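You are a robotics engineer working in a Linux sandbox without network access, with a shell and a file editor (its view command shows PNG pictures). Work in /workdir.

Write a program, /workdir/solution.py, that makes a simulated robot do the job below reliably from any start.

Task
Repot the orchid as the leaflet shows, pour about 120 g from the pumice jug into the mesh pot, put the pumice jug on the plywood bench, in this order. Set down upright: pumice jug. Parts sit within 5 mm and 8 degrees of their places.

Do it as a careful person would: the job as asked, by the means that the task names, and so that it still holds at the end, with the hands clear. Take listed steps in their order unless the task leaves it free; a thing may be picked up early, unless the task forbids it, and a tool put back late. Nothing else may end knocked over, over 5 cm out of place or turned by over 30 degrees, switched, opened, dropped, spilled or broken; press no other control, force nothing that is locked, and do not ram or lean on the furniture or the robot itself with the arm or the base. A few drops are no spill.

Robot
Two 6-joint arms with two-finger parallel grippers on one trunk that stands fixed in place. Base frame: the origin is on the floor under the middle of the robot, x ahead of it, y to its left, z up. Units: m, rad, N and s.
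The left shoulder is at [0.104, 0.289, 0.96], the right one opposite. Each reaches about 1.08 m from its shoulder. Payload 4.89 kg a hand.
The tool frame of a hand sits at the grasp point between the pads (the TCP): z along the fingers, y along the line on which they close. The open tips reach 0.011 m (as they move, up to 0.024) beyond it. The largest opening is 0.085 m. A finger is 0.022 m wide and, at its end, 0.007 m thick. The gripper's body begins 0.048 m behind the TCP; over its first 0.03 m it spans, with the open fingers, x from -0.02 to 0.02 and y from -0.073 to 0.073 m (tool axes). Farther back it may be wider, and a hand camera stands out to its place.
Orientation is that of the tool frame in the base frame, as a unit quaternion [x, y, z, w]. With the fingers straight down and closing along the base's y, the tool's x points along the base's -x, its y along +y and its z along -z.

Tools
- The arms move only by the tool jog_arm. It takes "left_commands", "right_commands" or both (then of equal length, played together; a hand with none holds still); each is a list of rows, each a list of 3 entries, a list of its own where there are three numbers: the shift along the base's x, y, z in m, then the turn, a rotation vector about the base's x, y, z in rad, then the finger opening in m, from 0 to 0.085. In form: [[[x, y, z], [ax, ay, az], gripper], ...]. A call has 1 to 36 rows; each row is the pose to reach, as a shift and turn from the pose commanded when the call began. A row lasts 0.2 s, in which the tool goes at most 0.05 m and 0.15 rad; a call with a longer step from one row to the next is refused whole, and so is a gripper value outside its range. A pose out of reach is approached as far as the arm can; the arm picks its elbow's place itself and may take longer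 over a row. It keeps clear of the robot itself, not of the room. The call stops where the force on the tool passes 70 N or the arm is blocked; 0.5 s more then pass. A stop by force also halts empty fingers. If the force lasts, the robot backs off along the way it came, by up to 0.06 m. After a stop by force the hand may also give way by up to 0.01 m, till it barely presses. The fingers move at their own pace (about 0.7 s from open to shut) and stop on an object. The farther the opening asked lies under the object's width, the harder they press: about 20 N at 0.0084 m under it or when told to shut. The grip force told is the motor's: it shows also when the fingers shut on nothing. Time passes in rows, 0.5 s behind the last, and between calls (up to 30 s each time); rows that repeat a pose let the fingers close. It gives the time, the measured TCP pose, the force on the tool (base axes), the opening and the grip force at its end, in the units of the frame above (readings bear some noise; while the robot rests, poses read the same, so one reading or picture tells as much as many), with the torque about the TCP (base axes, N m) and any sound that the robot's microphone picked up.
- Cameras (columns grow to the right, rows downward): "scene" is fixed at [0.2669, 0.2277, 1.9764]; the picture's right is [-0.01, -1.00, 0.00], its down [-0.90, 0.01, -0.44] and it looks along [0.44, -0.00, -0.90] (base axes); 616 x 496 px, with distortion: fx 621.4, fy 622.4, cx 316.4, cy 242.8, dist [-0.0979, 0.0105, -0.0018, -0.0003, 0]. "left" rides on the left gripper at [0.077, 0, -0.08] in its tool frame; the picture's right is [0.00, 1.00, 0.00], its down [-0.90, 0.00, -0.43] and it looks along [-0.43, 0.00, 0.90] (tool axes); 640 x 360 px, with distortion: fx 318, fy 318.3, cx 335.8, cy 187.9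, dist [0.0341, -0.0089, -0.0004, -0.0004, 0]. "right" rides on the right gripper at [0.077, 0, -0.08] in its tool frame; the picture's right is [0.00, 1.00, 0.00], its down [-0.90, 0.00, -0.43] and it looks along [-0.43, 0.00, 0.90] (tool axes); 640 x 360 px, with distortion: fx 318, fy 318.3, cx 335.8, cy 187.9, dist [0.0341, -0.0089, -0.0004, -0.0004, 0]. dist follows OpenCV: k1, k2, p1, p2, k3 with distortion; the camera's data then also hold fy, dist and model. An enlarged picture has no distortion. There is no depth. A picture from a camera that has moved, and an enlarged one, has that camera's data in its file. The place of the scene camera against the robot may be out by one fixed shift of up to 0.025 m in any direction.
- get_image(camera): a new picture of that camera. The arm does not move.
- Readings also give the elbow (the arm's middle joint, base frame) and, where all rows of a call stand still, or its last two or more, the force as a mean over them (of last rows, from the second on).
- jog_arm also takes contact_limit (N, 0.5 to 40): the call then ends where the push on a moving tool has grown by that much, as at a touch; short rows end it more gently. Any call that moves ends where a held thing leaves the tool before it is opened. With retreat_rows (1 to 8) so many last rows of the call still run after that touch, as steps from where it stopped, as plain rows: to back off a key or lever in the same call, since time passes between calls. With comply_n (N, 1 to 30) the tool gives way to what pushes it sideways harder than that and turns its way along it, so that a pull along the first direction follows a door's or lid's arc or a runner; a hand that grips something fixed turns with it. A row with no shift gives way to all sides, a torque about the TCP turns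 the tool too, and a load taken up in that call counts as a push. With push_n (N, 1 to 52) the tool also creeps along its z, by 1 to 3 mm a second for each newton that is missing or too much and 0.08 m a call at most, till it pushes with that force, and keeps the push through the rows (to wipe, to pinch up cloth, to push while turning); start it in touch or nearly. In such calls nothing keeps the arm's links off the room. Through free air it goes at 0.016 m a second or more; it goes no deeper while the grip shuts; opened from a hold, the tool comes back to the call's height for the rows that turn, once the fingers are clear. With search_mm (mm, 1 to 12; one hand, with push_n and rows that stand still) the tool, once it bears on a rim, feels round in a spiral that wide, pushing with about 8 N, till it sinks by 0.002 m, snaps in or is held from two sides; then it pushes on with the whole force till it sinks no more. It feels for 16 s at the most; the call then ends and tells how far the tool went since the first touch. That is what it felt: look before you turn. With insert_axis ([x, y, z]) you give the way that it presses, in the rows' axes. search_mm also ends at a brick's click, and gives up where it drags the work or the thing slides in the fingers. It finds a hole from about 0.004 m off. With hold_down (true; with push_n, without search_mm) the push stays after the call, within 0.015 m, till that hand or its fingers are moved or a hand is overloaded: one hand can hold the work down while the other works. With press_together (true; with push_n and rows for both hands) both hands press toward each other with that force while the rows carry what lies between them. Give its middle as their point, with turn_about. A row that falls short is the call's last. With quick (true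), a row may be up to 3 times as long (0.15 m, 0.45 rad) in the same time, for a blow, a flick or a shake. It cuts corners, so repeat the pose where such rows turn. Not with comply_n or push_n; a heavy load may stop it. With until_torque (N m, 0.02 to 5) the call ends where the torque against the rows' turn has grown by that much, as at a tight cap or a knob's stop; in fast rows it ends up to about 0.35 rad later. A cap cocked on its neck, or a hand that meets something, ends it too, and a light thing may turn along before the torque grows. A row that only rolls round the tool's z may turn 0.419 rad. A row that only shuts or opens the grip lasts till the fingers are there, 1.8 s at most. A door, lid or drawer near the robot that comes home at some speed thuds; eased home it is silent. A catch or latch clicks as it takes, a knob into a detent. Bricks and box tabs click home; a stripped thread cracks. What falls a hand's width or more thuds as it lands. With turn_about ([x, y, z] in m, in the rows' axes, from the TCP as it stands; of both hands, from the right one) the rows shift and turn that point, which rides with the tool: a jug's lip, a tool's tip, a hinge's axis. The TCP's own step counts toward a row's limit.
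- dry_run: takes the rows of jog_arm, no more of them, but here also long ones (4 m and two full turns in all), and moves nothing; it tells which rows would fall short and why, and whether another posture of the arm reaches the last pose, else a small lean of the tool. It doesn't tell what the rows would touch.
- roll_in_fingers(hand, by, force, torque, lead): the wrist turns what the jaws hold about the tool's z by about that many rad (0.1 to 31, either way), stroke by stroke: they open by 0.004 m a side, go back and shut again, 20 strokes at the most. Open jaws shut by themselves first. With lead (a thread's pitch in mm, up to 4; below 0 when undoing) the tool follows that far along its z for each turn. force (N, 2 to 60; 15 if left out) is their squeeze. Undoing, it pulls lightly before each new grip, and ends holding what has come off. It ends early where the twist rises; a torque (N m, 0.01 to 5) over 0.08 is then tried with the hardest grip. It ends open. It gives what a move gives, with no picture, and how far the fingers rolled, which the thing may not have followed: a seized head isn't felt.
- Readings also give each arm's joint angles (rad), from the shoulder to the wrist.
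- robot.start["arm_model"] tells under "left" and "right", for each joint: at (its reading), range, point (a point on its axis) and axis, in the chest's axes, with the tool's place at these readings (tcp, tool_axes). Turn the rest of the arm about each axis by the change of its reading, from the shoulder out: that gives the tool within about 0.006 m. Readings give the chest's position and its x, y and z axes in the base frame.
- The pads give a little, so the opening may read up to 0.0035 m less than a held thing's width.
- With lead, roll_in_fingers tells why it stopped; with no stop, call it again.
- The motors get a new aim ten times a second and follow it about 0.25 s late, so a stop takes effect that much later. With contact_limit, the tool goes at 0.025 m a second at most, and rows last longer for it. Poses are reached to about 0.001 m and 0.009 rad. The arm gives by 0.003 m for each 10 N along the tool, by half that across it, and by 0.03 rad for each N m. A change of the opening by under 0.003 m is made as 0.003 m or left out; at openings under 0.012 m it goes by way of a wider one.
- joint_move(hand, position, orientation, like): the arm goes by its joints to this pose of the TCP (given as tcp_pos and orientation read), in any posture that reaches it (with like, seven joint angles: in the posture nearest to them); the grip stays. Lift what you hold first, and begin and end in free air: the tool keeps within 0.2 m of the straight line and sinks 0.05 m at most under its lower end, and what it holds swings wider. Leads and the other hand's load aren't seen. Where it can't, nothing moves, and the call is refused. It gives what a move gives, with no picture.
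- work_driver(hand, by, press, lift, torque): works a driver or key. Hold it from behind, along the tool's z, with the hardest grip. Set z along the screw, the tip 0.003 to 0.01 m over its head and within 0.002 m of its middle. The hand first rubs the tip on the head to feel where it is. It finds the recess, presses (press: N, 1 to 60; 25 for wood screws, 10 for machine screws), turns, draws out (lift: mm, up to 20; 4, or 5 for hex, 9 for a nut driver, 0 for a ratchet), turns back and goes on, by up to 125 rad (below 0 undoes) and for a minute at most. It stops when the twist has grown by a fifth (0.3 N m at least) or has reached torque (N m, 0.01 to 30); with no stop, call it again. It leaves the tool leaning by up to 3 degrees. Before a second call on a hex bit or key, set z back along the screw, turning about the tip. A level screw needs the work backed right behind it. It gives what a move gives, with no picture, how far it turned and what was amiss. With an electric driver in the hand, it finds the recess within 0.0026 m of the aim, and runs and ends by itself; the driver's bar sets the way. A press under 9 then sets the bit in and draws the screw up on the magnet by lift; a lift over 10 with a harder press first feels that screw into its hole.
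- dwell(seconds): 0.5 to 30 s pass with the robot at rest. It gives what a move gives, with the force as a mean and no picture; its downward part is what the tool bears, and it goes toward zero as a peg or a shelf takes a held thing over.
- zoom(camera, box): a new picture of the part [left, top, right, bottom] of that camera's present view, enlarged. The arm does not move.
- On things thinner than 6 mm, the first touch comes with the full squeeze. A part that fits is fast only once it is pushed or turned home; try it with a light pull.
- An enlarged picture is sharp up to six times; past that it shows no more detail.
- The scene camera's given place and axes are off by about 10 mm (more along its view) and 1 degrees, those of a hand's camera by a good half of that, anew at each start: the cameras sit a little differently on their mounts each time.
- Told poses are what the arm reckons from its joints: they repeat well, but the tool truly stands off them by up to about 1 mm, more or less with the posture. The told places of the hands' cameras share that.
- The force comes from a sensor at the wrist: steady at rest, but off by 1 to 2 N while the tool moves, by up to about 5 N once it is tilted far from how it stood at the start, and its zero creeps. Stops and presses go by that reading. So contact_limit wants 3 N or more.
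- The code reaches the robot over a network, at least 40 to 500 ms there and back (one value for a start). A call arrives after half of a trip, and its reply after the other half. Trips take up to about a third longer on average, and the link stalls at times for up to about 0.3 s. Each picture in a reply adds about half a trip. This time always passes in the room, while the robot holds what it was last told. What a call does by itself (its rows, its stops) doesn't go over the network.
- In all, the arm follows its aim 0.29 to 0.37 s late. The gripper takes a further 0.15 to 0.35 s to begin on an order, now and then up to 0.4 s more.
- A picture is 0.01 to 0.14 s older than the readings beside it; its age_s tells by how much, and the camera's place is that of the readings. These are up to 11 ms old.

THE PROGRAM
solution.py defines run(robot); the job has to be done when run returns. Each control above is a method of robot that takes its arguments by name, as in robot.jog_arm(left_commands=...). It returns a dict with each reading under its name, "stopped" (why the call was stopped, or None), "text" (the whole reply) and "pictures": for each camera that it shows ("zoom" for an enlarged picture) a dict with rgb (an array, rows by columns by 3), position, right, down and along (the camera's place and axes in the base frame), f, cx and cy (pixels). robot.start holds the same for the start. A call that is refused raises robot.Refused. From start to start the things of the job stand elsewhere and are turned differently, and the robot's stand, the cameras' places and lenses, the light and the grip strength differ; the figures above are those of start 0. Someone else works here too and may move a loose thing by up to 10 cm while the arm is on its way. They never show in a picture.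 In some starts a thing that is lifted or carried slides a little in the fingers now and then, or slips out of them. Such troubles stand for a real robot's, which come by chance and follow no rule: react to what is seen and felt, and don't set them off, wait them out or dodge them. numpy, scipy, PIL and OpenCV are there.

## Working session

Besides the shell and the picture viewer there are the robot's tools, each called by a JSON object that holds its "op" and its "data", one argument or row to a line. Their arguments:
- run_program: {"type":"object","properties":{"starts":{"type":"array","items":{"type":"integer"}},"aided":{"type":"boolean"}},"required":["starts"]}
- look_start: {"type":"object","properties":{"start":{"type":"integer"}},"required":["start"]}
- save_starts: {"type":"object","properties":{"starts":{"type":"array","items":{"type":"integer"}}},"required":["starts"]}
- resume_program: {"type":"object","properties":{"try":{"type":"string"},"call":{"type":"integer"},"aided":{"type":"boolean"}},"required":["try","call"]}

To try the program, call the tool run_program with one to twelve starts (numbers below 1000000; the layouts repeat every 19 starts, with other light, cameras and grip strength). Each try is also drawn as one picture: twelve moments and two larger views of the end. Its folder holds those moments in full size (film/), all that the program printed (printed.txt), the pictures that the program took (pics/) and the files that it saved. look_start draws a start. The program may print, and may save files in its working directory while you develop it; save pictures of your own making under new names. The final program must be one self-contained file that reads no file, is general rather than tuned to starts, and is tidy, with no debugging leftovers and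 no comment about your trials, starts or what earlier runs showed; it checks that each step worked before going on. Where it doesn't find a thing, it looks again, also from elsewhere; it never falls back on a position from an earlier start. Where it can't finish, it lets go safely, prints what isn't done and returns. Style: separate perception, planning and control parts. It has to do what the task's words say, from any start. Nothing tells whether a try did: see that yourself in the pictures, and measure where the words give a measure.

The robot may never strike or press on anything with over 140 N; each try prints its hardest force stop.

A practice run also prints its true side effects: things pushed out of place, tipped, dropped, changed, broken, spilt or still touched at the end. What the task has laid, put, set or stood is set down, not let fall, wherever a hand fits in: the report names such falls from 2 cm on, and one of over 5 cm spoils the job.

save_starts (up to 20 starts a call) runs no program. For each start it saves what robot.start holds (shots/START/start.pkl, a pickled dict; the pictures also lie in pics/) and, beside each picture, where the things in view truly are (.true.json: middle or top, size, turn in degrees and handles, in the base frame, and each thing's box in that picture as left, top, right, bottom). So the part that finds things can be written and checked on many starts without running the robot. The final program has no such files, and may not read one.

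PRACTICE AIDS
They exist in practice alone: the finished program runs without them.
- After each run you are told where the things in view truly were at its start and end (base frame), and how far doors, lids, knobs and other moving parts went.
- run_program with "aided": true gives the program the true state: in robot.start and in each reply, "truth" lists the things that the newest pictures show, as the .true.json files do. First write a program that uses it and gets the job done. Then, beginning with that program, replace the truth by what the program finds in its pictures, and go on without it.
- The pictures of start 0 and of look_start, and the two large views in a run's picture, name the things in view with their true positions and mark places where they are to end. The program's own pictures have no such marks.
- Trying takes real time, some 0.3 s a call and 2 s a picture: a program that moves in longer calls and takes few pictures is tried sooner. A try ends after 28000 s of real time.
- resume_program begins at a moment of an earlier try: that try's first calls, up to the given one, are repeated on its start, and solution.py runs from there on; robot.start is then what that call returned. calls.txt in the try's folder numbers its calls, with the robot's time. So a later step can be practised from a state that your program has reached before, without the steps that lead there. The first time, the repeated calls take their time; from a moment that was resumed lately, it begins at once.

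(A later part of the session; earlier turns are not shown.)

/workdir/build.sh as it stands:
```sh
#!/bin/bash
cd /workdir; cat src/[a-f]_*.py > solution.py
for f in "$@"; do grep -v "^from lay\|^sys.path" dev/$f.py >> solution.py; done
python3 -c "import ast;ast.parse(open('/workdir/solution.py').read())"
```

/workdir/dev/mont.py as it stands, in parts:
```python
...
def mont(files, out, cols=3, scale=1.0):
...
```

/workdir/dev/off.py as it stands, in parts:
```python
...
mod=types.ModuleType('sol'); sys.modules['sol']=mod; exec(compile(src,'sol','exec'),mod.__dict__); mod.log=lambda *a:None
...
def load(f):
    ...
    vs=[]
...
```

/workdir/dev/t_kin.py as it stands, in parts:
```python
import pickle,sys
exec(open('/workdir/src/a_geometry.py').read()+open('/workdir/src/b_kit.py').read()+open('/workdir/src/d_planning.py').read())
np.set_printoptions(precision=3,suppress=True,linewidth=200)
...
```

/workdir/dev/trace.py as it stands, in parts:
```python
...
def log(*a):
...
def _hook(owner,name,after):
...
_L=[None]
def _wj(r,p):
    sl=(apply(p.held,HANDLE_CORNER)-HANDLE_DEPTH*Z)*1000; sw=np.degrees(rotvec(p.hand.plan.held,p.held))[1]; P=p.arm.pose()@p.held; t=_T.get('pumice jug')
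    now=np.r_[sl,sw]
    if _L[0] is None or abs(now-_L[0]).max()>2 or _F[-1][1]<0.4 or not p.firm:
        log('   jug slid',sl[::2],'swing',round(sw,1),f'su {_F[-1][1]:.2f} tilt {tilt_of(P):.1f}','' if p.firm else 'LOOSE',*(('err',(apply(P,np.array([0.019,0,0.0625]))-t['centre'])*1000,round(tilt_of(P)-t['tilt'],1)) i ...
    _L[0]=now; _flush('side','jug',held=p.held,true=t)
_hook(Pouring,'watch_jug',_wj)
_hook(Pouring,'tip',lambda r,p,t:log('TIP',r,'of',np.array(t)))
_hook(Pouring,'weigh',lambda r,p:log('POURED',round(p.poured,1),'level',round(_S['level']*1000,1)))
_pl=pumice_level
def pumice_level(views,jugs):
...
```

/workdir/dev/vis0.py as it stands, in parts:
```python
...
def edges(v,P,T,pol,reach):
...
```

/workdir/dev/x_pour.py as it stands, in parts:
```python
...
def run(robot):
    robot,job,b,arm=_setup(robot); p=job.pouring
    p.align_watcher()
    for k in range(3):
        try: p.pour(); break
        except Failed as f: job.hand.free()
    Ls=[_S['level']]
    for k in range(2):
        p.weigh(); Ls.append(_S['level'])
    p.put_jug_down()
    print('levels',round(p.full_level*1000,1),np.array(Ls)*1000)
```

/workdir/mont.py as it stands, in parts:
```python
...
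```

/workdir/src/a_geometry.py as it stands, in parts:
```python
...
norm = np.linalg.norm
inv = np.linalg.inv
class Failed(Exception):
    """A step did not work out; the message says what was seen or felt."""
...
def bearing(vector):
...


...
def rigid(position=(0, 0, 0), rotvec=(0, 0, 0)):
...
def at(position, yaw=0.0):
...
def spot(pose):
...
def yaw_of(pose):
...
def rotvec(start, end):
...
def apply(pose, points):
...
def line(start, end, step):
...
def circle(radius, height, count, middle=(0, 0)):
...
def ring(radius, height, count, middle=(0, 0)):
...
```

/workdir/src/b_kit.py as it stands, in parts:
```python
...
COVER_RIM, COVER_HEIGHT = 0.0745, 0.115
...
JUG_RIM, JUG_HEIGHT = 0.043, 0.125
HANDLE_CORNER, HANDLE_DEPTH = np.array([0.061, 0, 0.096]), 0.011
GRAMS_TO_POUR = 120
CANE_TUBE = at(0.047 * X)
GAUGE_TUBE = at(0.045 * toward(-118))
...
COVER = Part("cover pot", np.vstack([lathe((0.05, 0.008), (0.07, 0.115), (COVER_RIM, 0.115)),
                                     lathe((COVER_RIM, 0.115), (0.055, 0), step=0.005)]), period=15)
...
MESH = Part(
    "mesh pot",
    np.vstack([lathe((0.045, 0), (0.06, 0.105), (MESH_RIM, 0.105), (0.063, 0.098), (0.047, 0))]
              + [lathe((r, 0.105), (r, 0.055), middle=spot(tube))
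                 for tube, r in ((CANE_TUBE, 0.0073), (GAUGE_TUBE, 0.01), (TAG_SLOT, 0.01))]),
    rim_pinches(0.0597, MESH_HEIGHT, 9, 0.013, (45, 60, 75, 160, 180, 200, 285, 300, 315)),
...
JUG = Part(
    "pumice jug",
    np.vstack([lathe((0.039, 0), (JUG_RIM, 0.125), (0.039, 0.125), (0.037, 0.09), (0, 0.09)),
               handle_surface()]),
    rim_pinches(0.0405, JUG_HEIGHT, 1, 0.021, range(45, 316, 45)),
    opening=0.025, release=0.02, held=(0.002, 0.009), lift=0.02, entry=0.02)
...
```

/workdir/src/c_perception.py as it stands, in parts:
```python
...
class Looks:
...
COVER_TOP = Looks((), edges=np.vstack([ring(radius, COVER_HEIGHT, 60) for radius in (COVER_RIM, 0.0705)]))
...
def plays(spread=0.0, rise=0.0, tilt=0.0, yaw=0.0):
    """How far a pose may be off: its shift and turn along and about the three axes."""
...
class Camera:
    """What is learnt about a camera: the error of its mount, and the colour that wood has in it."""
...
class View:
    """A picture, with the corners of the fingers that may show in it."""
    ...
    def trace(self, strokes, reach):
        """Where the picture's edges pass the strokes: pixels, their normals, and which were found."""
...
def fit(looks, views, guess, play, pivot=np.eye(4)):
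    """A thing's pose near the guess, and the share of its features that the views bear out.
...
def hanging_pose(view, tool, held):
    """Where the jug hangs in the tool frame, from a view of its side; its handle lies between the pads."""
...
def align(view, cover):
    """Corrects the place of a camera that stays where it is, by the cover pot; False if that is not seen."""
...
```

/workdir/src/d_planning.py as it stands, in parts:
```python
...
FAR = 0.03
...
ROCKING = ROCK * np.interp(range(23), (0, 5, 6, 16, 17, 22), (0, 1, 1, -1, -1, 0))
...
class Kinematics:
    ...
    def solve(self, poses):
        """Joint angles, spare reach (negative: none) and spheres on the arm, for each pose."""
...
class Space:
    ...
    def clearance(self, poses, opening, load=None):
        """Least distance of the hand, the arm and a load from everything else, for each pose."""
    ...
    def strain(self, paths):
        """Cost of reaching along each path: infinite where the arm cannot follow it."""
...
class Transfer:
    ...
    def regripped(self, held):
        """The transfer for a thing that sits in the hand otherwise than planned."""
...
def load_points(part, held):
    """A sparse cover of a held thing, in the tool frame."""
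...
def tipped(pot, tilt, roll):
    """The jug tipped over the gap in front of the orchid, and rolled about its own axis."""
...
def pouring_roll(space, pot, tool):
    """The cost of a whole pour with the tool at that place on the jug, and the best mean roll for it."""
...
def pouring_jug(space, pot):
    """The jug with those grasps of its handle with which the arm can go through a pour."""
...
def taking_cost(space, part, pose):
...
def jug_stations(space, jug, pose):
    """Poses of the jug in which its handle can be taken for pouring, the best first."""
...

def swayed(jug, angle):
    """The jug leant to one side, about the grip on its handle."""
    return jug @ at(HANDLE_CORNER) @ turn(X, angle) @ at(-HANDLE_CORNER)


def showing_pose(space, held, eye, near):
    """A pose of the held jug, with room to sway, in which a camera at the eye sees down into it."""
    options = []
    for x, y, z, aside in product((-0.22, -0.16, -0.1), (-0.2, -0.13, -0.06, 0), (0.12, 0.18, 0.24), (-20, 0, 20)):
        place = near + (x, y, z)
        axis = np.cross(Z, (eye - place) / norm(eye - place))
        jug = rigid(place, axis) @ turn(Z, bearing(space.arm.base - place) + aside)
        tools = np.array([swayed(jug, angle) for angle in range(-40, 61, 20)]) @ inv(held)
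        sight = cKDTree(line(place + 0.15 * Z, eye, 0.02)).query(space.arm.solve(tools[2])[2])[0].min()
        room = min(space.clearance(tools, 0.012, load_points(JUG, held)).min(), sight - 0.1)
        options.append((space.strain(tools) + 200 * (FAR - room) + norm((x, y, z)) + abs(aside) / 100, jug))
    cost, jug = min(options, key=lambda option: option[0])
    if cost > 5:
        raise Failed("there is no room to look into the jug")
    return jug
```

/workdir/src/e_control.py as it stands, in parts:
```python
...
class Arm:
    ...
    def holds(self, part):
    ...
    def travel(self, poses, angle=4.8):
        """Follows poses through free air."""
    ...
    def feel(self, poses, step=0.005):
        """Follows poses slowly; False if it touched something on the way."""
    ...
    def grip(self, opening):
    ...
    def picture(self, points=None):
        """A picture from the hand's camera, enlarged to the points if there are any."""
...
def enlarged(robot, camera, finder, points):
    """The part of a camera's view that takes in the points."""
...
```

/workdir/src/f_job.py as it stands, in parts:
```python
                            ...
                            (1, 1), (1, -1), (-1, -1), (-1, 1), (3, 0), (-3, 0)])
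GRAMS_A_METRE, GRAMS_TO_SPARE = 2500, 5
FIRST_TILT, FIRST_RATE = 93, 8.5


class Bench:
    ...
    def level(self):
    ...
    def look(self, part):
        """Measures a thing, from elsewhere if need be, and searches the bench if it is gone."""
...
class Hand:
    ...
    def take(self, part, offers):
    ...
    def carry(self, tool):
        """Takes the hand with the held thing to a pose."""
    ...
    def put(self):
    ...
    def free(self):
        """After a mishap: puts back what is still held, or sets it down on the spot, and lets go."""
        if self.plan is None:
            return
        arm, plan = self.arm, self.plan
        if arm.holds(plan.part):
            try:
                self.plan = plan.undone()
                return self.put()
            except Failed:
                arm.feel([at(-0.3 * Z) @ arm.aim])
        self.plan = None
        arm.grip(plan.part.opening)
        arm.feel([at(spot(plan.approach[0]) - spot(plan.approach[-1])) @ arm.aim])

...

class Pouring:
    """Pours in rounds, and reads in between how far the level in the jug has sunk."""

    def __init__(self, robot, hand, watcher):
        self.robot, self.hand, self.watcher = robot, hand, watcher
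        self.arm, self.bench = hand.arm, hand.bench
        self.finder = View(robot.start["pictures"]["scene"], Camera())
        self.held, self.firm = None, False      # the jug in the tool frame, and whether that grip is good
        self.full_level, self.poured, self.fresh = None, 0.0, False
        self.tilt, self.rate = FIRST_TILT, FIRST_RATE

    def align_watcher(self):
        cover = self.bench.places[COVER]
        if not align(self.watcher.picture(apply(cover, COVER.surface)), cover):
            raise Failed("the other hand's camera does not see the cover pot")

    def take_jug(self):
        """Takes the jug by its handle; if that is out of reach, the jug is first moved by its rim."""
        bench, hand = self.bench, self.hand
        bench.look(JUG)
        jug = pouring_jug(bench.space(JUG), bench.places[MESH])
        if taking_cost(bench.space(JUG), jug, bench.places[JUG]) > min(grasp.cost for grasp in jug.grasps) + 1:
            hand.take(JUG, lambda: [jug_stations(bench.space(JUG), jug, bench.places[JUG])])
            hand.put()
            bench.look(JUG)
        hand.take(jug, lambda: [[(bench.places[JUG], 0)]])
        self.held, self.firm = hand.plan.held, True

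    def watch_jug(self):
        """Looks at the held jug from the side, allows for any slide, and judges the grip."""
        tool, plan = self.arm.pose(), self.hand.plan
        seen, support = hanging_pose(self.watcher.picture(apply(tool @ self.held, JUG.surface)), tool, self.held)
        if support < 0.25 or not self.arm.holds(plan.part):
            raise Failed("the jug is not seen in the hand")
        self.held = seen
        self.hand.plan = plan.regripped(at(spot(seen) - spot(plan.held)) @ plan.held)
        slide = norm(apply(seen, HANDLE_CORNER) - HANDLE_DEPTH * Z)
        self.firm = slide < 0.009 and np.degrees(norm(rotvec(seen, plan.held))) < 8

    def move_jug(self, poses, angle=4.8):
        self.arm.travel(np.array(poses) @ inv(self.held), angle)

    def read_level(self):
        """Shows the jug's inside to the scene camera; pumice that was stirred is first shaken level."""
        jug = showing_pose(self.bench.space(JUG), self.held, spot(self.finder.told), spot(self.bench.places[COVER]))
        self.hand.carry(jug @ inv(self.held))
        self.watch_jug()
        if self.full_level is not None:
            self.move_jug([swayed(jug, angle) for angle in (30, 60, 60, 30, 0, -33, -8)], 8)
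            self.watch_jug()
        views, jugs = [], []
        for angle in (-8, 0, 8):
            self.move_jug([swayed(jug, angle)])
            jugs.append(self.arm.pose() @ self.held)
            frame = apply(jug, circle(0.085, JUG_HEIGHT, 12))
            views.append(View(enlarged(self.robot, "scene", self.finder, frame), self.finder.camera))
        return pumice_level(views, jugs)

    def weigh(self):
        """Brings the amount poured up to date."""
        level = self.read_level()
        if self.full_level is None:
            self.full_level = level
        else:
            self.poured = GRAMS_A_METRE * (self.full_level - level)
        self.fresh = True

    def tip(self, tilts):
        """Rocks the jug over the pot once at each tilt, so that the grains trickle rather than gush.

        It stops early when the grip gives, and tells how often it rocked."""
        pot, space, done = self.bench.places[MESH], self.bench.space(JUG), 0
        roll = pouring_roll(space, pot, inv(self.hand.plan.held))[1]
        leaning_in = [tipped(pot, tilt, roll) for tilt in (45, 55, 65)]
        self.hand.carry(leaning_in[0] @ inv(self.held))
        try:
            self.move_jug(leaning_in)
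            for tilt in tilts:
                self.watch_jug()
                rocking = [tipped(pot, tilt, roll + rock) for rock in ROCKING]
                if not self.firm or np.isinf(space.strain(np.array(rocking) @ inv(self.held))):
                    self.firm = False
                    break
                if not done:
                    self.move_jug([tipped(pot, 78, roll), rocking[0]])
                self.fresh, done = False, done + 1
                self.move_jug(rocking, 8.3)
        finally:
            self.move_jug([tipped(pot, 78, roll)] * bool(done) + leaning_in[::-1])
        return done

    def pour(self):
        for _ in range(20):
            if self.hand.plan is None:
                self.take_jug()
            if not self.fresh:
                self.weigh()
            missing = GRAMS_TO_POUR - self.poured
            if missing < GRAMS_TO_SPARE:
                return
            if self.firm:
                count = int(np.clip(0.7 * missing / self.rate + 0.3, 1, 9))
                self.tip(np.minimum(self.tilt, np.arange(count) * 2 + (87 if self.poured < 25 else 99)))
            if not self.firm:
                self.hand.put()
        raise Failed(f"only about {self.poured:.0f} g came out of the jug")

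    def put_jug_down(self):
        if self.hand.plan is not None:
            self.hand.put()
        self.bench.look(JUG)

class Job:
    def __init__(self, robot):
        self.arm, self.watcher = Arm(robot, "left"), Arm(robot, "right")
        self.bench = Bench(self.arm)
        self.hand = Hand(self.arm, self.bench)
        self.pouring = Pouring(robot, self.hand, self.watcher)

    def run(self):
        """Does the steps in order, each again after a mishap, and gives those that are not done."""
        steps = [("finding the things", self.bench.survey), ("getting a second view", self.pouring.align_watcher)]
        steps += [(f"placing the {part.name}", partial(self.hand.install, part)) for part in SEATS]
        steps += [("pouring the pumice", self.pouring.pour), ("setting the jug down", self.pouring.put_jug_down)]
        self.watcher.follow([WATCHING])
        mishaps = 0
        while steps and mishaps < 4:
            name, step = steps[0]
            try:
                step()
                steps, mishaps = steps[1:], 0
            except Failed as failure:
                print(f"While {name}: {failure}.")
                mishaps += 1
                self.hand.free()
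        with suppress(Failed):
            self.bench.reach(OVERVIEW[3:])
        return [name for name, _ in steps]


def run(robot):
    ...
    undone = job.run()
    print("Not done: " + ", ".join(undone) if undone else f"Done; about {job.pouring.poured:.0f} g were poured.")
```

```bash
cd /workdir; for s in 103 105 100 101 110; do echo == $s; cat runs/041_start$s/log.txt | sed 's/  */ /g; s/pumice jug//; s/tool.*//' | cut -c1-130; done
```

```text
== 103
 8 pot [620. 61. 820.]
 8 align True [-6.1 -3.2 -2.9] 0.65
 35 took  w 0.0051 F 21.5 
 56 lowered  feels 2 [-0.3 -0.6 1.1]
 75 took  w 0.0109 F 23.1 
 80 jug slid [-175.1 26.5] swing 0.6 su 0.65 tilt 45.5 LOOSE err [ 7.7 -155.9 81.9] 0.5
 86 MISHAP the jug's rim is not to be seen | w 0.0112 [479.8 213.8 860.4] yaw 90.8 tilt 123.9 None
 107 MISHAP the  is not in the hand | w 0.0 [473.4 172.7 848.6] yaw 84.0 tilt 179.0 None
 125 MISHAP the  is not in the hand | w 0.0 [470.8 175.8 850.1] yaw 84.0 tilt 179.0 None
== 105
 7 pot [620. 61. 820.]
 7 align True [ 4.1 10.9 -16.1] 0.57
 30 took  w 0.0051 F 28.7 
 40 lowered  feels 2 [-0.1 0.2 1.4]
 59 took  w 0.0109 F 30.9 
 62 jug slid [0.1 2.1] swing 0.4 su 0.60 tilt 14.1 err [ 2.4 -1.3 -1. ] 0.1
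 67 POURED 0.0 level 73.5
 77 jug slid [0.3 4.2] swing -0.6 su 0.52 tilt 64.2 err [ 1.2 0. -4.2] -0.8
 136 TIP 9 of [87 89 91 93 93 93 93 93 93]
 142 jug slid [1.7 3.5] swing -0.6 su 0.55 tilt 14.2 err [ 2.1 -0.6 -0.9] 0.2
 149 jug slid [4.5 2.9] swing -1.0 su 0.61 tilt 22.3 err [ 1.7 1.1 -2.8] 0.3
 153 POURED 98.3 level 34.2
 163 jug slid [2.1 5.6] swing -2.1 su 0.52 tilt 64.1 err [ 1.2 -0.3 -4.7] -0.9
 171 jug slid [-0.3 6.3] swing -4.2 su 0.59 tilt 90.9 err [ 0.8 -0.1 -4.2] -0.1
 180 TIP 2 of [93 93]
 187 jug slid [2.2 4. ] swing -3.0 su 0.57 tilt 13.9 err [ 1.9 -0.8 -1. ] -0.1
 194 jug slid [4.8 3.7] swing -3.0 su 0.59 tilt 22.3 err [ 1.5 1. -3.2] 0.3
 198 POURED 108.5 level 30.1
 208 jug slid [4.5 8.3] swing -3.0 su 0.51 tilt 65.1 LOOSE err [ 1.4 -0.4 -4.5] 0.1
 210 TIP 0 of [93]
 222 lowered  feels 2 [-0.6 0.2 3.9]
 237 took  w 0.0109 F 30.8 
 246 jug slid [-9. 5.2] swing 4.2 su 0.56 tilt 69.9 LOOSE err [ 1.4 0.1 -4.4] -0.1
 248 TIP 0 of [93]
 261 lowered  feels 2 [ 0.6 -1. 0.7]
 275 took  w 0.0105 F 30.6 
 284 jug slid [-16. 5.5] swing 6.8 su 0.54 tilt 72.3 LOOSE err [ 1. -0.1 -4. ] -0.7
 287 TIP 0 of [93]
 297 lowered  feels 1 [0.1 0.9 6.8]
 311 took  w 0.0105 F 30.7 
 321 jug slid [-17. 6.5] swing 10.1 su 0.55 tilt 75.0 LOOSE err [ 1.7 -1.2 -3.7] 0.0
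 324 TIP 0 of [93]
 332 lowered  feels 1 [-0.2 0.2 8.1]
 346 took  w 0.0105 F 30.8 
 355 jug slid [-12.6 6.4] swing 8.2 su 0.52 tilt 73.4 LOOSE err [ 1.1 -1.2 -4.4] -0.6
 358 TIP 0 of [93]
 368 lowered  feels 1 [-0. -0. 10.9]
 382 took  w 0.0105 F 30.6 
 391 jug slid [-14. 5.8] swing 11.2 su 0.50 tilt 76.4 LOOSE err [ 1.8 -1.5 -4.5] -0.6
 394 TIP 0 of [93]
 401 lowered  feels 1 [-0. -0.4 8.9]
 416 took  w 0.0105 F 30.7 
 425 jug slid [-12.7 5.4] swing 5.5 su 0.53 tilt 70.6 LOOSE err [ 0.9 0.9 -4.3] -1.4
 428 TIP 0 of [93]
 440 lowered  feels 2 [-0.8 0. 1.3]
 455 took  w 0.0105 F 31.2 
 464 jug slid [-11. 5.3] swing 9.1 su 0.52 tilt 74.4 LOOSE err [ 1.1 0.4 -5.2] -0.6
 467 TIP 0 of [93]
 474 lowered  feels 1 [0.3 0.2 6.3]
 488 took  w 0.0105 F 30.7 
 498 jug slid [-11.2 5. ] swing 5.3 su 0.58 tilt 70.7 LOOSE err [ 0.9 0.9 -4.8] -0.3
 501 TIP 0 of [93]
 511 lowered  feels 2 [-0.3 0.3 3.4]
 525 took  w 0.0109 F 31.1 
 535 jug slid [-2.9 6.8] swing -0.9 su 0.52 tilt 64.5 err [ 1.7 -0.3 -4.4] -0.5
 546 TIP 1 of [93]
 553 jug slid [-2. 4.5] swing 3.3 su 0.49 tilt 14.4 err [ 2.6 -0.1 -1.4] 0.4
 564 POURED 121.5 level 24.9
 579 POURED 119.7 level 25.6
 594 POURED 120.8 level 25.2
 602 lowered  feels 1 [ 0.6 -0.6 7.6]
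== 100
 8 pot [620. 61. 820.]
 8 align True [-0.3 6.9 -5.9] 0.57
 28 took  w 0.0051 F 21.2 
 41 lowered  feels 2 [-0.3 0.2 0.9]
 65 took  w 0.0108 F 22.7 
 71 jug slid [ 3.4 -5.5] swing 0.7 su 0.52 tilt 41.9 err [-1. 5.8 -3.3] -0.1
 77 POURED 0.0 level 64.6
 91 jug slid [1.4 2.5] swing -0.2 su 0.59 tilt 64.2 err [-0.4 1.2 -3. ] -0.8
 154 TIP 9 of [87 89 91 93 93 93 93 93 93]
 164 jug slid [ 7.9 -6. ] swing -0.5 su 0.57 tilt 42.6 LOOSE err [-0.8 7.5 -4.5] 0.6
 171 jug slid [ 8.2 -6.6] swing -0.3 su 0.54 tilt 50.0 LOOSE err [-0.5 8.3 -4.6] 0.0
 177 POURED 84.9 level 30.6
 199 lowered  feels 4 [ 1. -1.9 -4.4]
 216 took  w 0.0108 F 23.1 
 226 jug slid [1.1 2.8] swing -0.6 su 0.65 tilt 64.5 err [-0. 0.2 -2.8] -0.5
 252 TIP 3 of [93 93 93]
 262 jug slid [ 6.2 -5.7] swing -1.0 su 0.53 tilt 42.0 err [-0.8 6.4 -3.7] 0.0
 275 POURED 99.6 level 24.7
 286 jug slid [1. 2.] swing -0.6 su 0.63 tilt 65.6 err [ 0.2 0.5 -2.7] -0.4
 299 TIP 1 of [93]
 309 jug slid [ 6.3 -5.9] swing -0.8 su 0.56 tilt 42.3 err [-1.3 6.7 -4.2] 0.3
 322 POURED 105.4 level 22.4
 334 jug slid [1.3 3. ] swing -0.6 su 0.64 tilt 65.6 err [-0.2 0.1 -2.8] -0.4
 347 TIP 1 of [93]
 357 jug slid [ 7.2 -5.6] swing -0.9 su 0.56 tilt 42.3 LOOSE err [-0.4 7.7 -4.5] 0.3
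 364 jug slid [ 8.4 -7.3] swing -0.7 su 0.57 tilt 49.7 LOOSE err [-0.8 9.3 -4.8] 0.7
 370 POURED 108.6 level 21.1
 383 lowered  feels 2 [ 0.2 0.1 -5.1]
 399 took  w 0.0108 F 22.9 
 406 jug slid [0.5 1.9] swing -0.9 su 0.62 tilt 64.6 err [ 0. -0.1 -2.9] -0.4
 419 TIP 1 of [93]
 427 jug slid [ 4.7 -4.6] swing 0.6 su 0.48 tilt 39.8 err [-1.4 6.6 -4.2] -0.2
 440 POURED 106.4 level 22.0
 452 jug slid [0.4 2.8] swing -0.9 su 0.66 tilt 64.2 err [-0.1 -0.4 -2.8] -0.8
 464 TIP 1 of [93]
 473 jug slid [ 2.8 -2.9] swing 0.5 su 0.44 tilt 39.6 err [-1.1 4.9 -2.4] -0.4
 480 jug slid [ 7.7 -5.8] swing -0.6 su 0.49 tilt 48.0 LOOSE err [-0.4 8.5 -5.4] -0.0
 486 POURED 110.7 level 20.3
 499 lowered  feels 2 [-0.7 -0.7 -4.8]
 516 took  w 0.0108 F 22.9 
 523 jug slid [1.4 2.5] swing -0.7 su 0.61 tilt 64.8 err [ 0.2 -0.9 -2.1] -0.2
 536 TIP 1 of [93]
 544 jug slid [ 3.5 -3.4] swing 0.6 su 0.48 tilt 39.6 err [-1. 4.7 -2.7] -0.4
 551 jug slid [ 6.2 -5.2] swing -0.4 su 0.50 tilt 48.0 err [-1.4 6.4 -4.3] -0.0
 557 POURED 118.2 level 17.3
 562 jug slid [ 3.1 -2.8] swing 0.4 su 0.45 tilt 39.9 err [-1.1 3.6 -2.7] -0.1
 569 jug slid [ 6.7 -6.3] swing 0.5 su 0.51 tilt 47.8 LOOSE err [-1.5 8.6 -4.5] -0.2
 575 POURED 122.1 level 15.7
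 579 jug slid [ 3.3 -3.1] swing -0.6 su 0.57 tilt 40.4 err [-0.7 3.2 -2.6] 0.4
 586 jug slid [ 5.6 -4.4] swing -0.4 su 0.48 tilt 47.8 err [-1.1 6.1 -3.9] -0.2
 592 POURED 120.4 level 16.4
 605 lowered  feels 2 [ 0.2 0.2 -3. ]
== 101
 7 pot [700. 61. 820.]
 7 align True [ 3.7 -12.1 9.8] 0.61
 37 took  w 0.0052 F 33.1 
 58 lowered  feels 2 [ 0.5 -0.2 1.2]
 81 took  w 0.0108 F 34.7 
 85 jug slid [-2.5 2.3] swing -0.1 su 0.59 tilt 17.8 err [ 0.5 -1.3 2.5] -0.2
 89 POURED 0.0 level 69.9
 112 jug slid [-0.7 1.7] swing -3.8 su 0.65 tilt 85.4 err [ 1.5 -0.4 0.6] 0.4
 118 jug slid [-0.3 2.6] swing -8.4 su 0.73 tilt 86.7 LOOSE err [0.7 0.2 0.1] 0.7
 122 TIP 3 of [87 89 91 93 93 93 93 93 93]
 129 lowered  feels 1 [-0.4 -0.3 6.2]
 144 took  w 0.0108 F 35.0 
 147 jug slid [-2.4 1.6] swing 0.0 su 0.54 tilt 17.9 err [ 0.7 -1.3 2.9] -0.1
 158 POURED 1.9 level 69.1
 192 jug slid [-1. 1.2] swing -2.2 su 0.62 tilt 90.7 err [ 1.6 0.5 -0.3] -0.3
 215 jug slid [-0.4 2.2] swing -8.2 su 0.69 tilt 88.6 LOOSE err [ 1.4 -0.2 0.3] 0.6
 219 TIP 8 of [87 89 91 93 93 93 93 93 93]
 227 lowered  feels 1 [-0.7 0. 6. ]
 241 took  w 0.0108 F 34.8 
 244 jug slid [-7.1 3.1] swing -0.0 su 0.62 tilt 17.7 err [-0.2 -2.4 2.7] -0.3
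 254 POURED 75.5 level 39.7
 287 TIP 3 of [93 93 93]
 294 jug slid [-6.4 4. ] swing -1.2 su 0.63 tilt 18.5 err [ 0.7 -0.8 2.6] -0.5
 301 jug slid [-4.4 3.2] swing -1.9 su 0.66 tilt 25.5 err [ 0.5 -1.1 0.6] 0.5
 305 POURED 91.5 level 33.3
 332 TIP 2 of [93 93]
 350 POURED 102.5 level 28.9
 371 TIP 1 of [93]
 388 POURED 105.0 level 27.9
 410 TIP 1 of [93]
 417 jug slid [-2.9 4.3] swing 3.1 su 0.66 tilt 16.3 err [ 0.7 -0.8 0.2] 0.3
 427 POURED 110.3 level 25.7
 449 TIP 1 of [93]
 467 POURED 114.0 level 24.3
 488 TIP 1 of [93]
 506 POURED 114.2 level 24.2
 527 TIP 1 of [93]
 544 POURED 116.2 level 23.4
 555 jug slid [-3.2 4.4] swing 6.7 su 0.63 tilt 28.0 err [-0.4 -0.2 0.7] -0.0
 559 POURED 114.9 level 23.9
 573 POURED 120.5 level 21.7
 582 lowered  feels 2 [-0.4 0.2 4.6]
== 110
 8 pot [660. 161. 820.]
 8 align True [-6.5 0.5 4.1] 0.56
 26 took  w 0.0051 F 37.1 
 35 lowered  feels 2 [-0.3 0.3 1.4]
 54 took  w 0.0109 F 38.7 
 59 jug slid [ 1.2 -2.1] swing 0.1 su 0.51 tilt 39.7 err [-1.6 1.5 -0.4] -0.3
 64 POURED 0.0 level 73.6
 74 jug slid [1.8 1.9] swing -0.2 su 0.71 tilt 64.5 err [-0.9 -0.3 -2.3] -0.5
 132 TIP 9 of [87 89 91 93 93 93 93 93 93]
 139 jug slid [ 4. -1.3] swing 0.3 su 0.58 tilt 40.0 err [-1.4 2.2 -0.8] -0.0
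 150 POURED 96.8 level 34.9
 160 jug slid [3.1 2.5] swing 0.3 su 0.71 tilt 64.8 err [-0.9 -0.1 -3. ] -0.2
 177 TIP 2 of [93 93]
 185 jug slid [ 4.6 -1.2] swing 0.3 su 0.57 tilt 40.0 err [-2. 2.7 -0.9] 1.0
 196 POURED 112.1 level 28.8
 205 jug slid [3. 2.8] swing 0.4 su 0.72 tilt 64.6 err [-0.7 -0.1 -2.8] -0.4
 217 TIP 1 of [93]
 224 jug slid [ 5. -0.9] swing 0.4 su 0.62 tilt 39.7 err [-1.5 2.9 -1.4] 0.7
 235 POURED 114.8 level 27.7
 245 jug slid [2.6 2.9] swing 0.5 su 0.68 tilt 65.1 err [-1.3 0.8 -2.5] -0.9
 257 TIP 1 of [93]
 264 jug slid [ 4.3 -0.8] swing 0.4 su 0.60 tilt 39.8 err [-1.1 2.6 -1.7] 0.8
 275 POURED 121.5 level 25.0
 290 POURED 120.5 level 25.4
 300 jug slid [ 6.4 -0.4] swing 0.6 su 0.69 tilt 47.7 err [-1.4 3.9 -2.5] 0.7
 305 POURED 117.3 level 26.7
 316 lowered  feels 2 [ 0.9 -0.4 -2.2]
```

View /workdir/runs/041_start103/film.png

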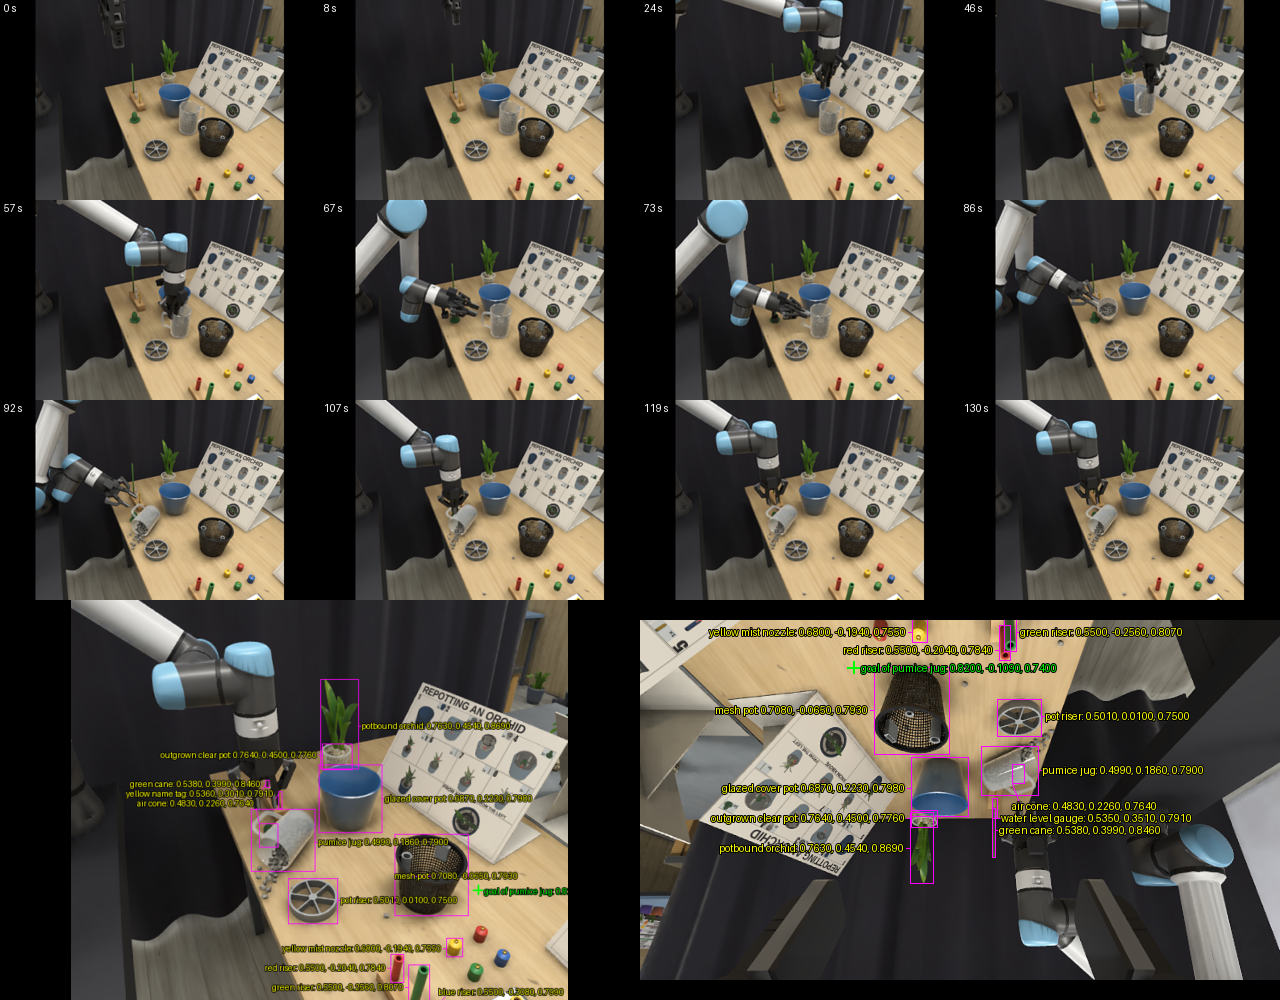

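```bash
cd /workdir; ls runs/041_start103/film; cat > dev/t1.py <<'E'
from off import *
import mont
F=sorted(glob.glob('/workdir/runs/041_start103/film/*.png'))
ims=[cv2.imread(f) for f in F[3:9]]; print(ims[0].shape)
mont.mont([i[100:400,130:500] for i in ims],'/workdir/pics/t1.png',3,1.5)
variants={'now':COVER_TOP,
 'outer':Looks((),edges=ring(COVER_RIM,COVER_HEIGHT,90)),
 'outer+shaft':Looks((),edges=ring(COVER_RIM,COVER_HEIGHT,60),shaft=((0.055,0.002),(0.0745,0.113))),
 'both+shaft+foot':Looks((),edges=np.vstack([COVER_TOP.edges[::2],ring(0.055,0,40)]),shaft=((0.055,0.002),(0.0745,0.113)))}
for name,L in variants.items():
  mod.COVER_TOP=L; out=[]
  for s in (103,105,110,113,100,101):
    R=f'/workdir/runs/041_start{s}'; d=load(R+'/d*align*'); v=d['views'][0]; v.camera=cam=Camera(); align(v,d['places'][COVER]); su0=fit(L,[v],d['places'][COVER],plays(0.002,0.002))[1]
    E=[]
    for f in sorted(glob.glob(R+'/d*side*'))[1:6]:
        d=load(f); v=d['views'][-1]; v.camera=cam; t=d['true']
        held,su=hanging_pose(v,d['tool'],d['held']); E.append((apply(d['tool']@held,np.array([0.019,0,0.0625]))-t['centre'])*1000)
    out.append(f"{su0:.2f} {np.median(E,0)[::2] if E else ''}")
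  print(name,*out,sep=' | ')
E
cd dev; python3 t1.py
```

```text
00_0s.png
01_8s.png
02_24s.png
03_46s.png
04_57s.png
05_67s.png
06_73s.png
07_86s.png
08_92s.png
09_107s.png
10_119s.png
11_130s.png
(400, 640, 3)
now | 0.66  | 0.57 [ 1.5 -4.5] | 0.56 [-1.  -3.1] | 0.65 [-0.5 -1.2] | 0.55 [-0.4 -3.1] | 0.60 [1.3 0.6]
outer | 0.74  | 0.73 [-4.9 -3.9] | 0.57 [-1.6 -2.4] | 0.82 [-0.5 -0.9] | 0.77 [-1.6 -1.6] | 0.78 [1. 1.]
outer+shaft | 0.71  | 0.63 [-5.3 -3.9] | 0.56 [-3.3 -2.4] | 0.61 [-1.2 -0.6] | 0.68 [-1.4 -1.6] | 0.73 [1.1 0.9]
both+shaft+foot | 0.54  | 0.44 [ 1.3 -4.5] | 0.51 [-2.9 -2.5] | 0.49 [-1.2 -1. ] | 0.49 [-0.9 -3.2] | 0.52 [1.4 0.5]
```

View /workdir/pics/t1.png

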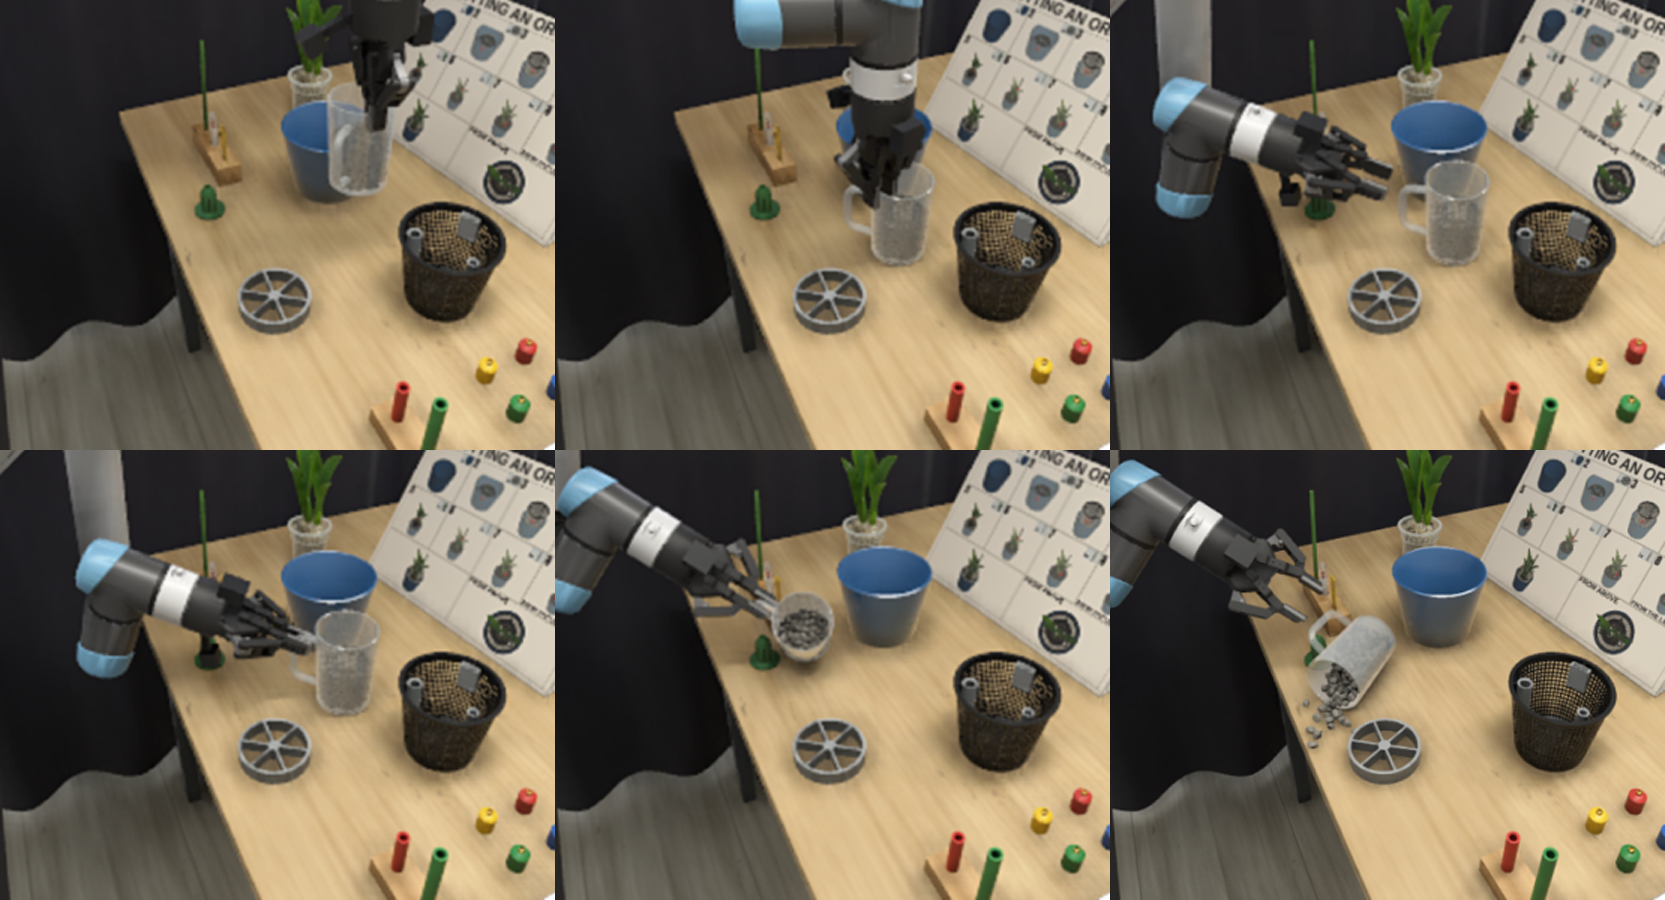

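```bash
cd /workdir; python3 - <<'E'
p='src/d_planning.py'; s=open(p).read()
a=s.index("def showing_pose(")
s=s[:a]+'''def showing_poses(space, held, eye, near):
    """Two poses of the held jug: upright with room to sway, and leant so that a camera at the eye sees into it."""
    options, load = [], load_points(JUG, held)
    for x, y, z, aside in product((-0.22, -0.16, -0.1), (-0.2, -0.13, -0.06, 0), (0.22, 0.28, 0.34), (-20, 0, 20)):
        place = near + (x, y, z)
        axis = np.cross(Z, eye - place)
        lean = axis / norm(axis) * np.arctan2(norm(axis), (eye - place)[2])
        upright, halfway, leant = (rigid(place, share * lean) @ at(-0.1 * Z, bearing(space.arm.base - place) + aside)
                                   for share in (0, 0.5, 1))
        tools = np.array([swayed(upright, angle) for angle in (60, 30, 0, -35, 0)]
                         + [halfway, swayed(leant, -8), swayed(leant, 8)]) @ inv(held)
        sight = cKDTree(line(place + 0.05 * Z, eye, 0.02)).query(space.arm.solve(tools[-1])[2])[0].min()
        room = min(space.clearance(tools, 0.012, load).min(), sight - 0.1)
        options.append((space.strain(tools) + 200 * (FAR - room) + norm((x, y, z)) + abs(aside) / 100, upright, leant))
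    cost, upright, leant = min(options, key=lambda option: option[0])
    if cost > 5:
        raise Failed("there is no room to look into the jug")
    return upright, leant
'''
s=s.replace('''def swayed(jug, angle):''','''def pouring_tilts(level, missing):
    """The tilts for a round of pouring: a full jug is eased in, and the last grams come a few at a time."""
    count = round(np.interp(missing, (5, 9, 17, 26, 60, 120), (1, 2, 3, 3.6, 6, 9.4)))
    tilt = np.interp(level - missing / 2 / GRAMS_A_METRE, (0.012, 0.03), (96.5, 93))
    return np.minimum(tilt, np.interp(level, (0.045, 0.07), (93, 87), left=tilt) + 2 * np.arange(count))


def swayed(jug, angle):''')
open(p,'w').write(s)
p='src/b_kit.py'; s=open(p).read()
s=s.replace("GRAMS_TO_POUR = 120\n","GRAMS_TO_POUR, GRAMS_A_METRE = 120, 2520       # the latter: pumice in the jug, by its level\n")
open(p,'w').write(s)
p='src/f_job.py'; s=open(p).read()
s=s.replace('''GRAMS_A_METRE, GRAMS_TO_SPARE = 2500, 5
FIRST_TILT, FIRST_RATE = 93, 8.5
''','')
a=s.index("class Pouring:"); b=s.index("class Job:")
s=s[:a]+'''class Pouring:
    """Pours in rounds, and reads in between how far the level in the jug has sunk."""

    def __init__(self, robot, hand, watcher):
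        self.robot, self.hand, self.watcher = robot, hand, watcher
        self.arm, self.bench = hand.arm, hand.bench
        self.finder = View(robot.start["pictures"]["scene"], Camera())
        self.held, self.firm = None, False      # the jug in the tool frame, and whether that grip is good
        self.levels, self.stirred = [], True    # the levels read, and whether the last one is out of date

    def poured(self):
        return GRAMS_A_METRE * (self.levels[0] - self.levels[-1]) if self.levels else 0.0

    def align_watcher(self):
        cover = self.bench.places[COVER]
        if not align(self.watcher.picture(apply(cover, COVER.surface)), cover):
            raise Failed("the other hand's camera does not see the cover pot")

    def take_jug(self):
        """Takes the jug by its handle; if that is out of reach, the jug is first moved by its rim."""
        bench, hand = self.bench, self.hand
        bench.look(JUG)
        jug = pouring_jug(bench.space(JUG), bench.places[MESH])
        if taking_cost(bench.space(JUG), jug, bench.places[JUG]) > min(grasp.cost for grasp in jug.grasps) + 1:
            hand.take(JUG, lambda: [jug_stations(bench.space(JUG), jug, bench.places[JUG])])
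            hand.put()
            bench.look(JUG)
        hand.take(jug, lambda: [[(bench.places[JUG], 0)]])
        self.held, self.firm = hand.plan.held, True

    def watch_jug(self):
        """Looks at the held jug from the side, allows for any slide, and judges the grip."""
        tool, plan = self.arm.pose(), self.hand.plan
        seen, support = hanging_pose(self.watcher.picture(apply(tool @ self.held, JUG.surface)), tool, self.held)
        slide = norm(apply(seen, HANDLE_CORNER) - HANDLE_DEPTH * Z)
        if support < 0.25 or slide > 0.025 or not self.arm.holds(plan.part):
            raise Failed("the jug is not seen in the hand")
        self.held, self.firm = seen, slide < 0.009 and np.degrees(norm(rotvec(seen, plan.held))) < 9
        self.hand.plan = plan.regripped(at(spot(seen) - spot(plan.held)) @ plan.held)

    def move_jug(self, poses, angle=4.8):
        self.arm.travel(np.array(poses) @ inv(self.held), angle)

    def read_level(self):
        """Shows the jug's inside to the scene camera; pumice that has been tipped is first shaken level."""
        upright, leant = showing_poses(self.bench.space(JUG), self.held, spot(self.finder.told),
                                       spot(self.bench.places[COVER]))
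        self.hand.carry(upright @ inv(self.held))
        if self.levels:
            self.move_jug([swayed(upright, angle) for angle in (30, 60, 60, 30, 0, -33, -33, 0)], 8)
        self.watch_jug()
        views, jugs = [], []
        for angle in (-8, 0, 8):
            self.move_jug([swayed(leant, angle)])
            jugs.append(self.arm.pose() @ self.held)
            frame = apply(leant, circle(0.085, JUG_HEIGHT, 12))
            views.append(View(enlarged(self.robot, "scene", self.finder, frame), self.finder.camera))
        self.levels.append(pumice_level(views, jugs))
        self.stirred = False

    def tip(self, tilts):
        """Rocks the jug over the pot once at each tilt, so that the grains trickle; it stops if the grip gives."""
        pot, space = self.bench.places[MESH], self.bench.space(JUG)
        roll = pouring_roll(space, pot, inv(self.hand.plan.held))[1]
        way = [tipped(pot, tilt, roll) for tilt in (45, 55, 65, 78)]
        self.hand.carry(way[0] @ inv(self.held))
        try:
            self.move_jug(way[:3])
            for tilt in tilts:
                self.watch_jug()
                rocking = [tipped(pot, tilt, roll + rock) for rock in ROCKING]
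                self.firm &= np.isfinite(space.strain(np.array(rocking) @ inv(self.held)))
                if not self.firm:
                    break
                if not self.stirred:
                    self.stirred = True
                    self.move_jug([way[3], rocking[0]])
                self.move_jug(rocking, 8.3)
        finally:
            self.move_jug(way[3 if self.stirred else 2::-1])

    def pour(self):
        for _ in range(20):
            if self.hand.plan is None:
                self.take_jug()
            if self.stirred:
                self.read_level()
            missing = GRAMS_TO_POUR - self.poured()
            if missing < 5:
                return
            if self.firm:
                self.tip(pouring_tilts(self.levels[-1], missing))
            if not self.firm:
                self.hand.put()
        raise Failed(f"only about {self.poured():.0f} g came out of the jug")

    def put_jug_down(self):
        if self.hand.plan is not None:
            self.hand.put()
        self.bench.look(JUG)


'''+s[b:]
s=s.replace("job.pouring.poured:","job.pouring.poured():")
s=s.replace('''            except Failed:
                arm.feel([at(-0.3 * Z) @ arm.aim])''','''            except Failed:
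                pose = arm.aim @ plan.held
                upright = at(spot(pose), yaw_of(pose)) @ inv(plan.held)
                arm.feel([upright, at(-0.3 * Z) @ upright])''')
open(p,'w').write(s)
p='dev/trace.py'; s=open(p).read()
s=s.replace("_hook(Pouring,'tip',lambda r,p,t:log('TIP',r,'of',np.array(t)))","_hook(Pouring,'tip',lambda r,p,t:log('TIP',len(t),np.array(t)[[0,-1]]))")
s=s.replace("_hook(Pouring,'weigh',lambda r,p:log('POURED',round(p.poured,1),","_hook(Pouring,'read_level',lambda r,p:log('POURED',round(p.poured(),1),")
s=s.replace("abs(now-_L[0]).max()>2 ","abs(now-_L[0]).max()>3.5 ")
open(p,'w').write(s)
p='dev/x_pour.py'; s=open(p).read()
s=s.replace("p.weigh()","p.read_level()").replace("p.full_level","p.levels[0]")
open(p,'w').write(s)
E
./build.sh trace
```

```text
(no output)
```

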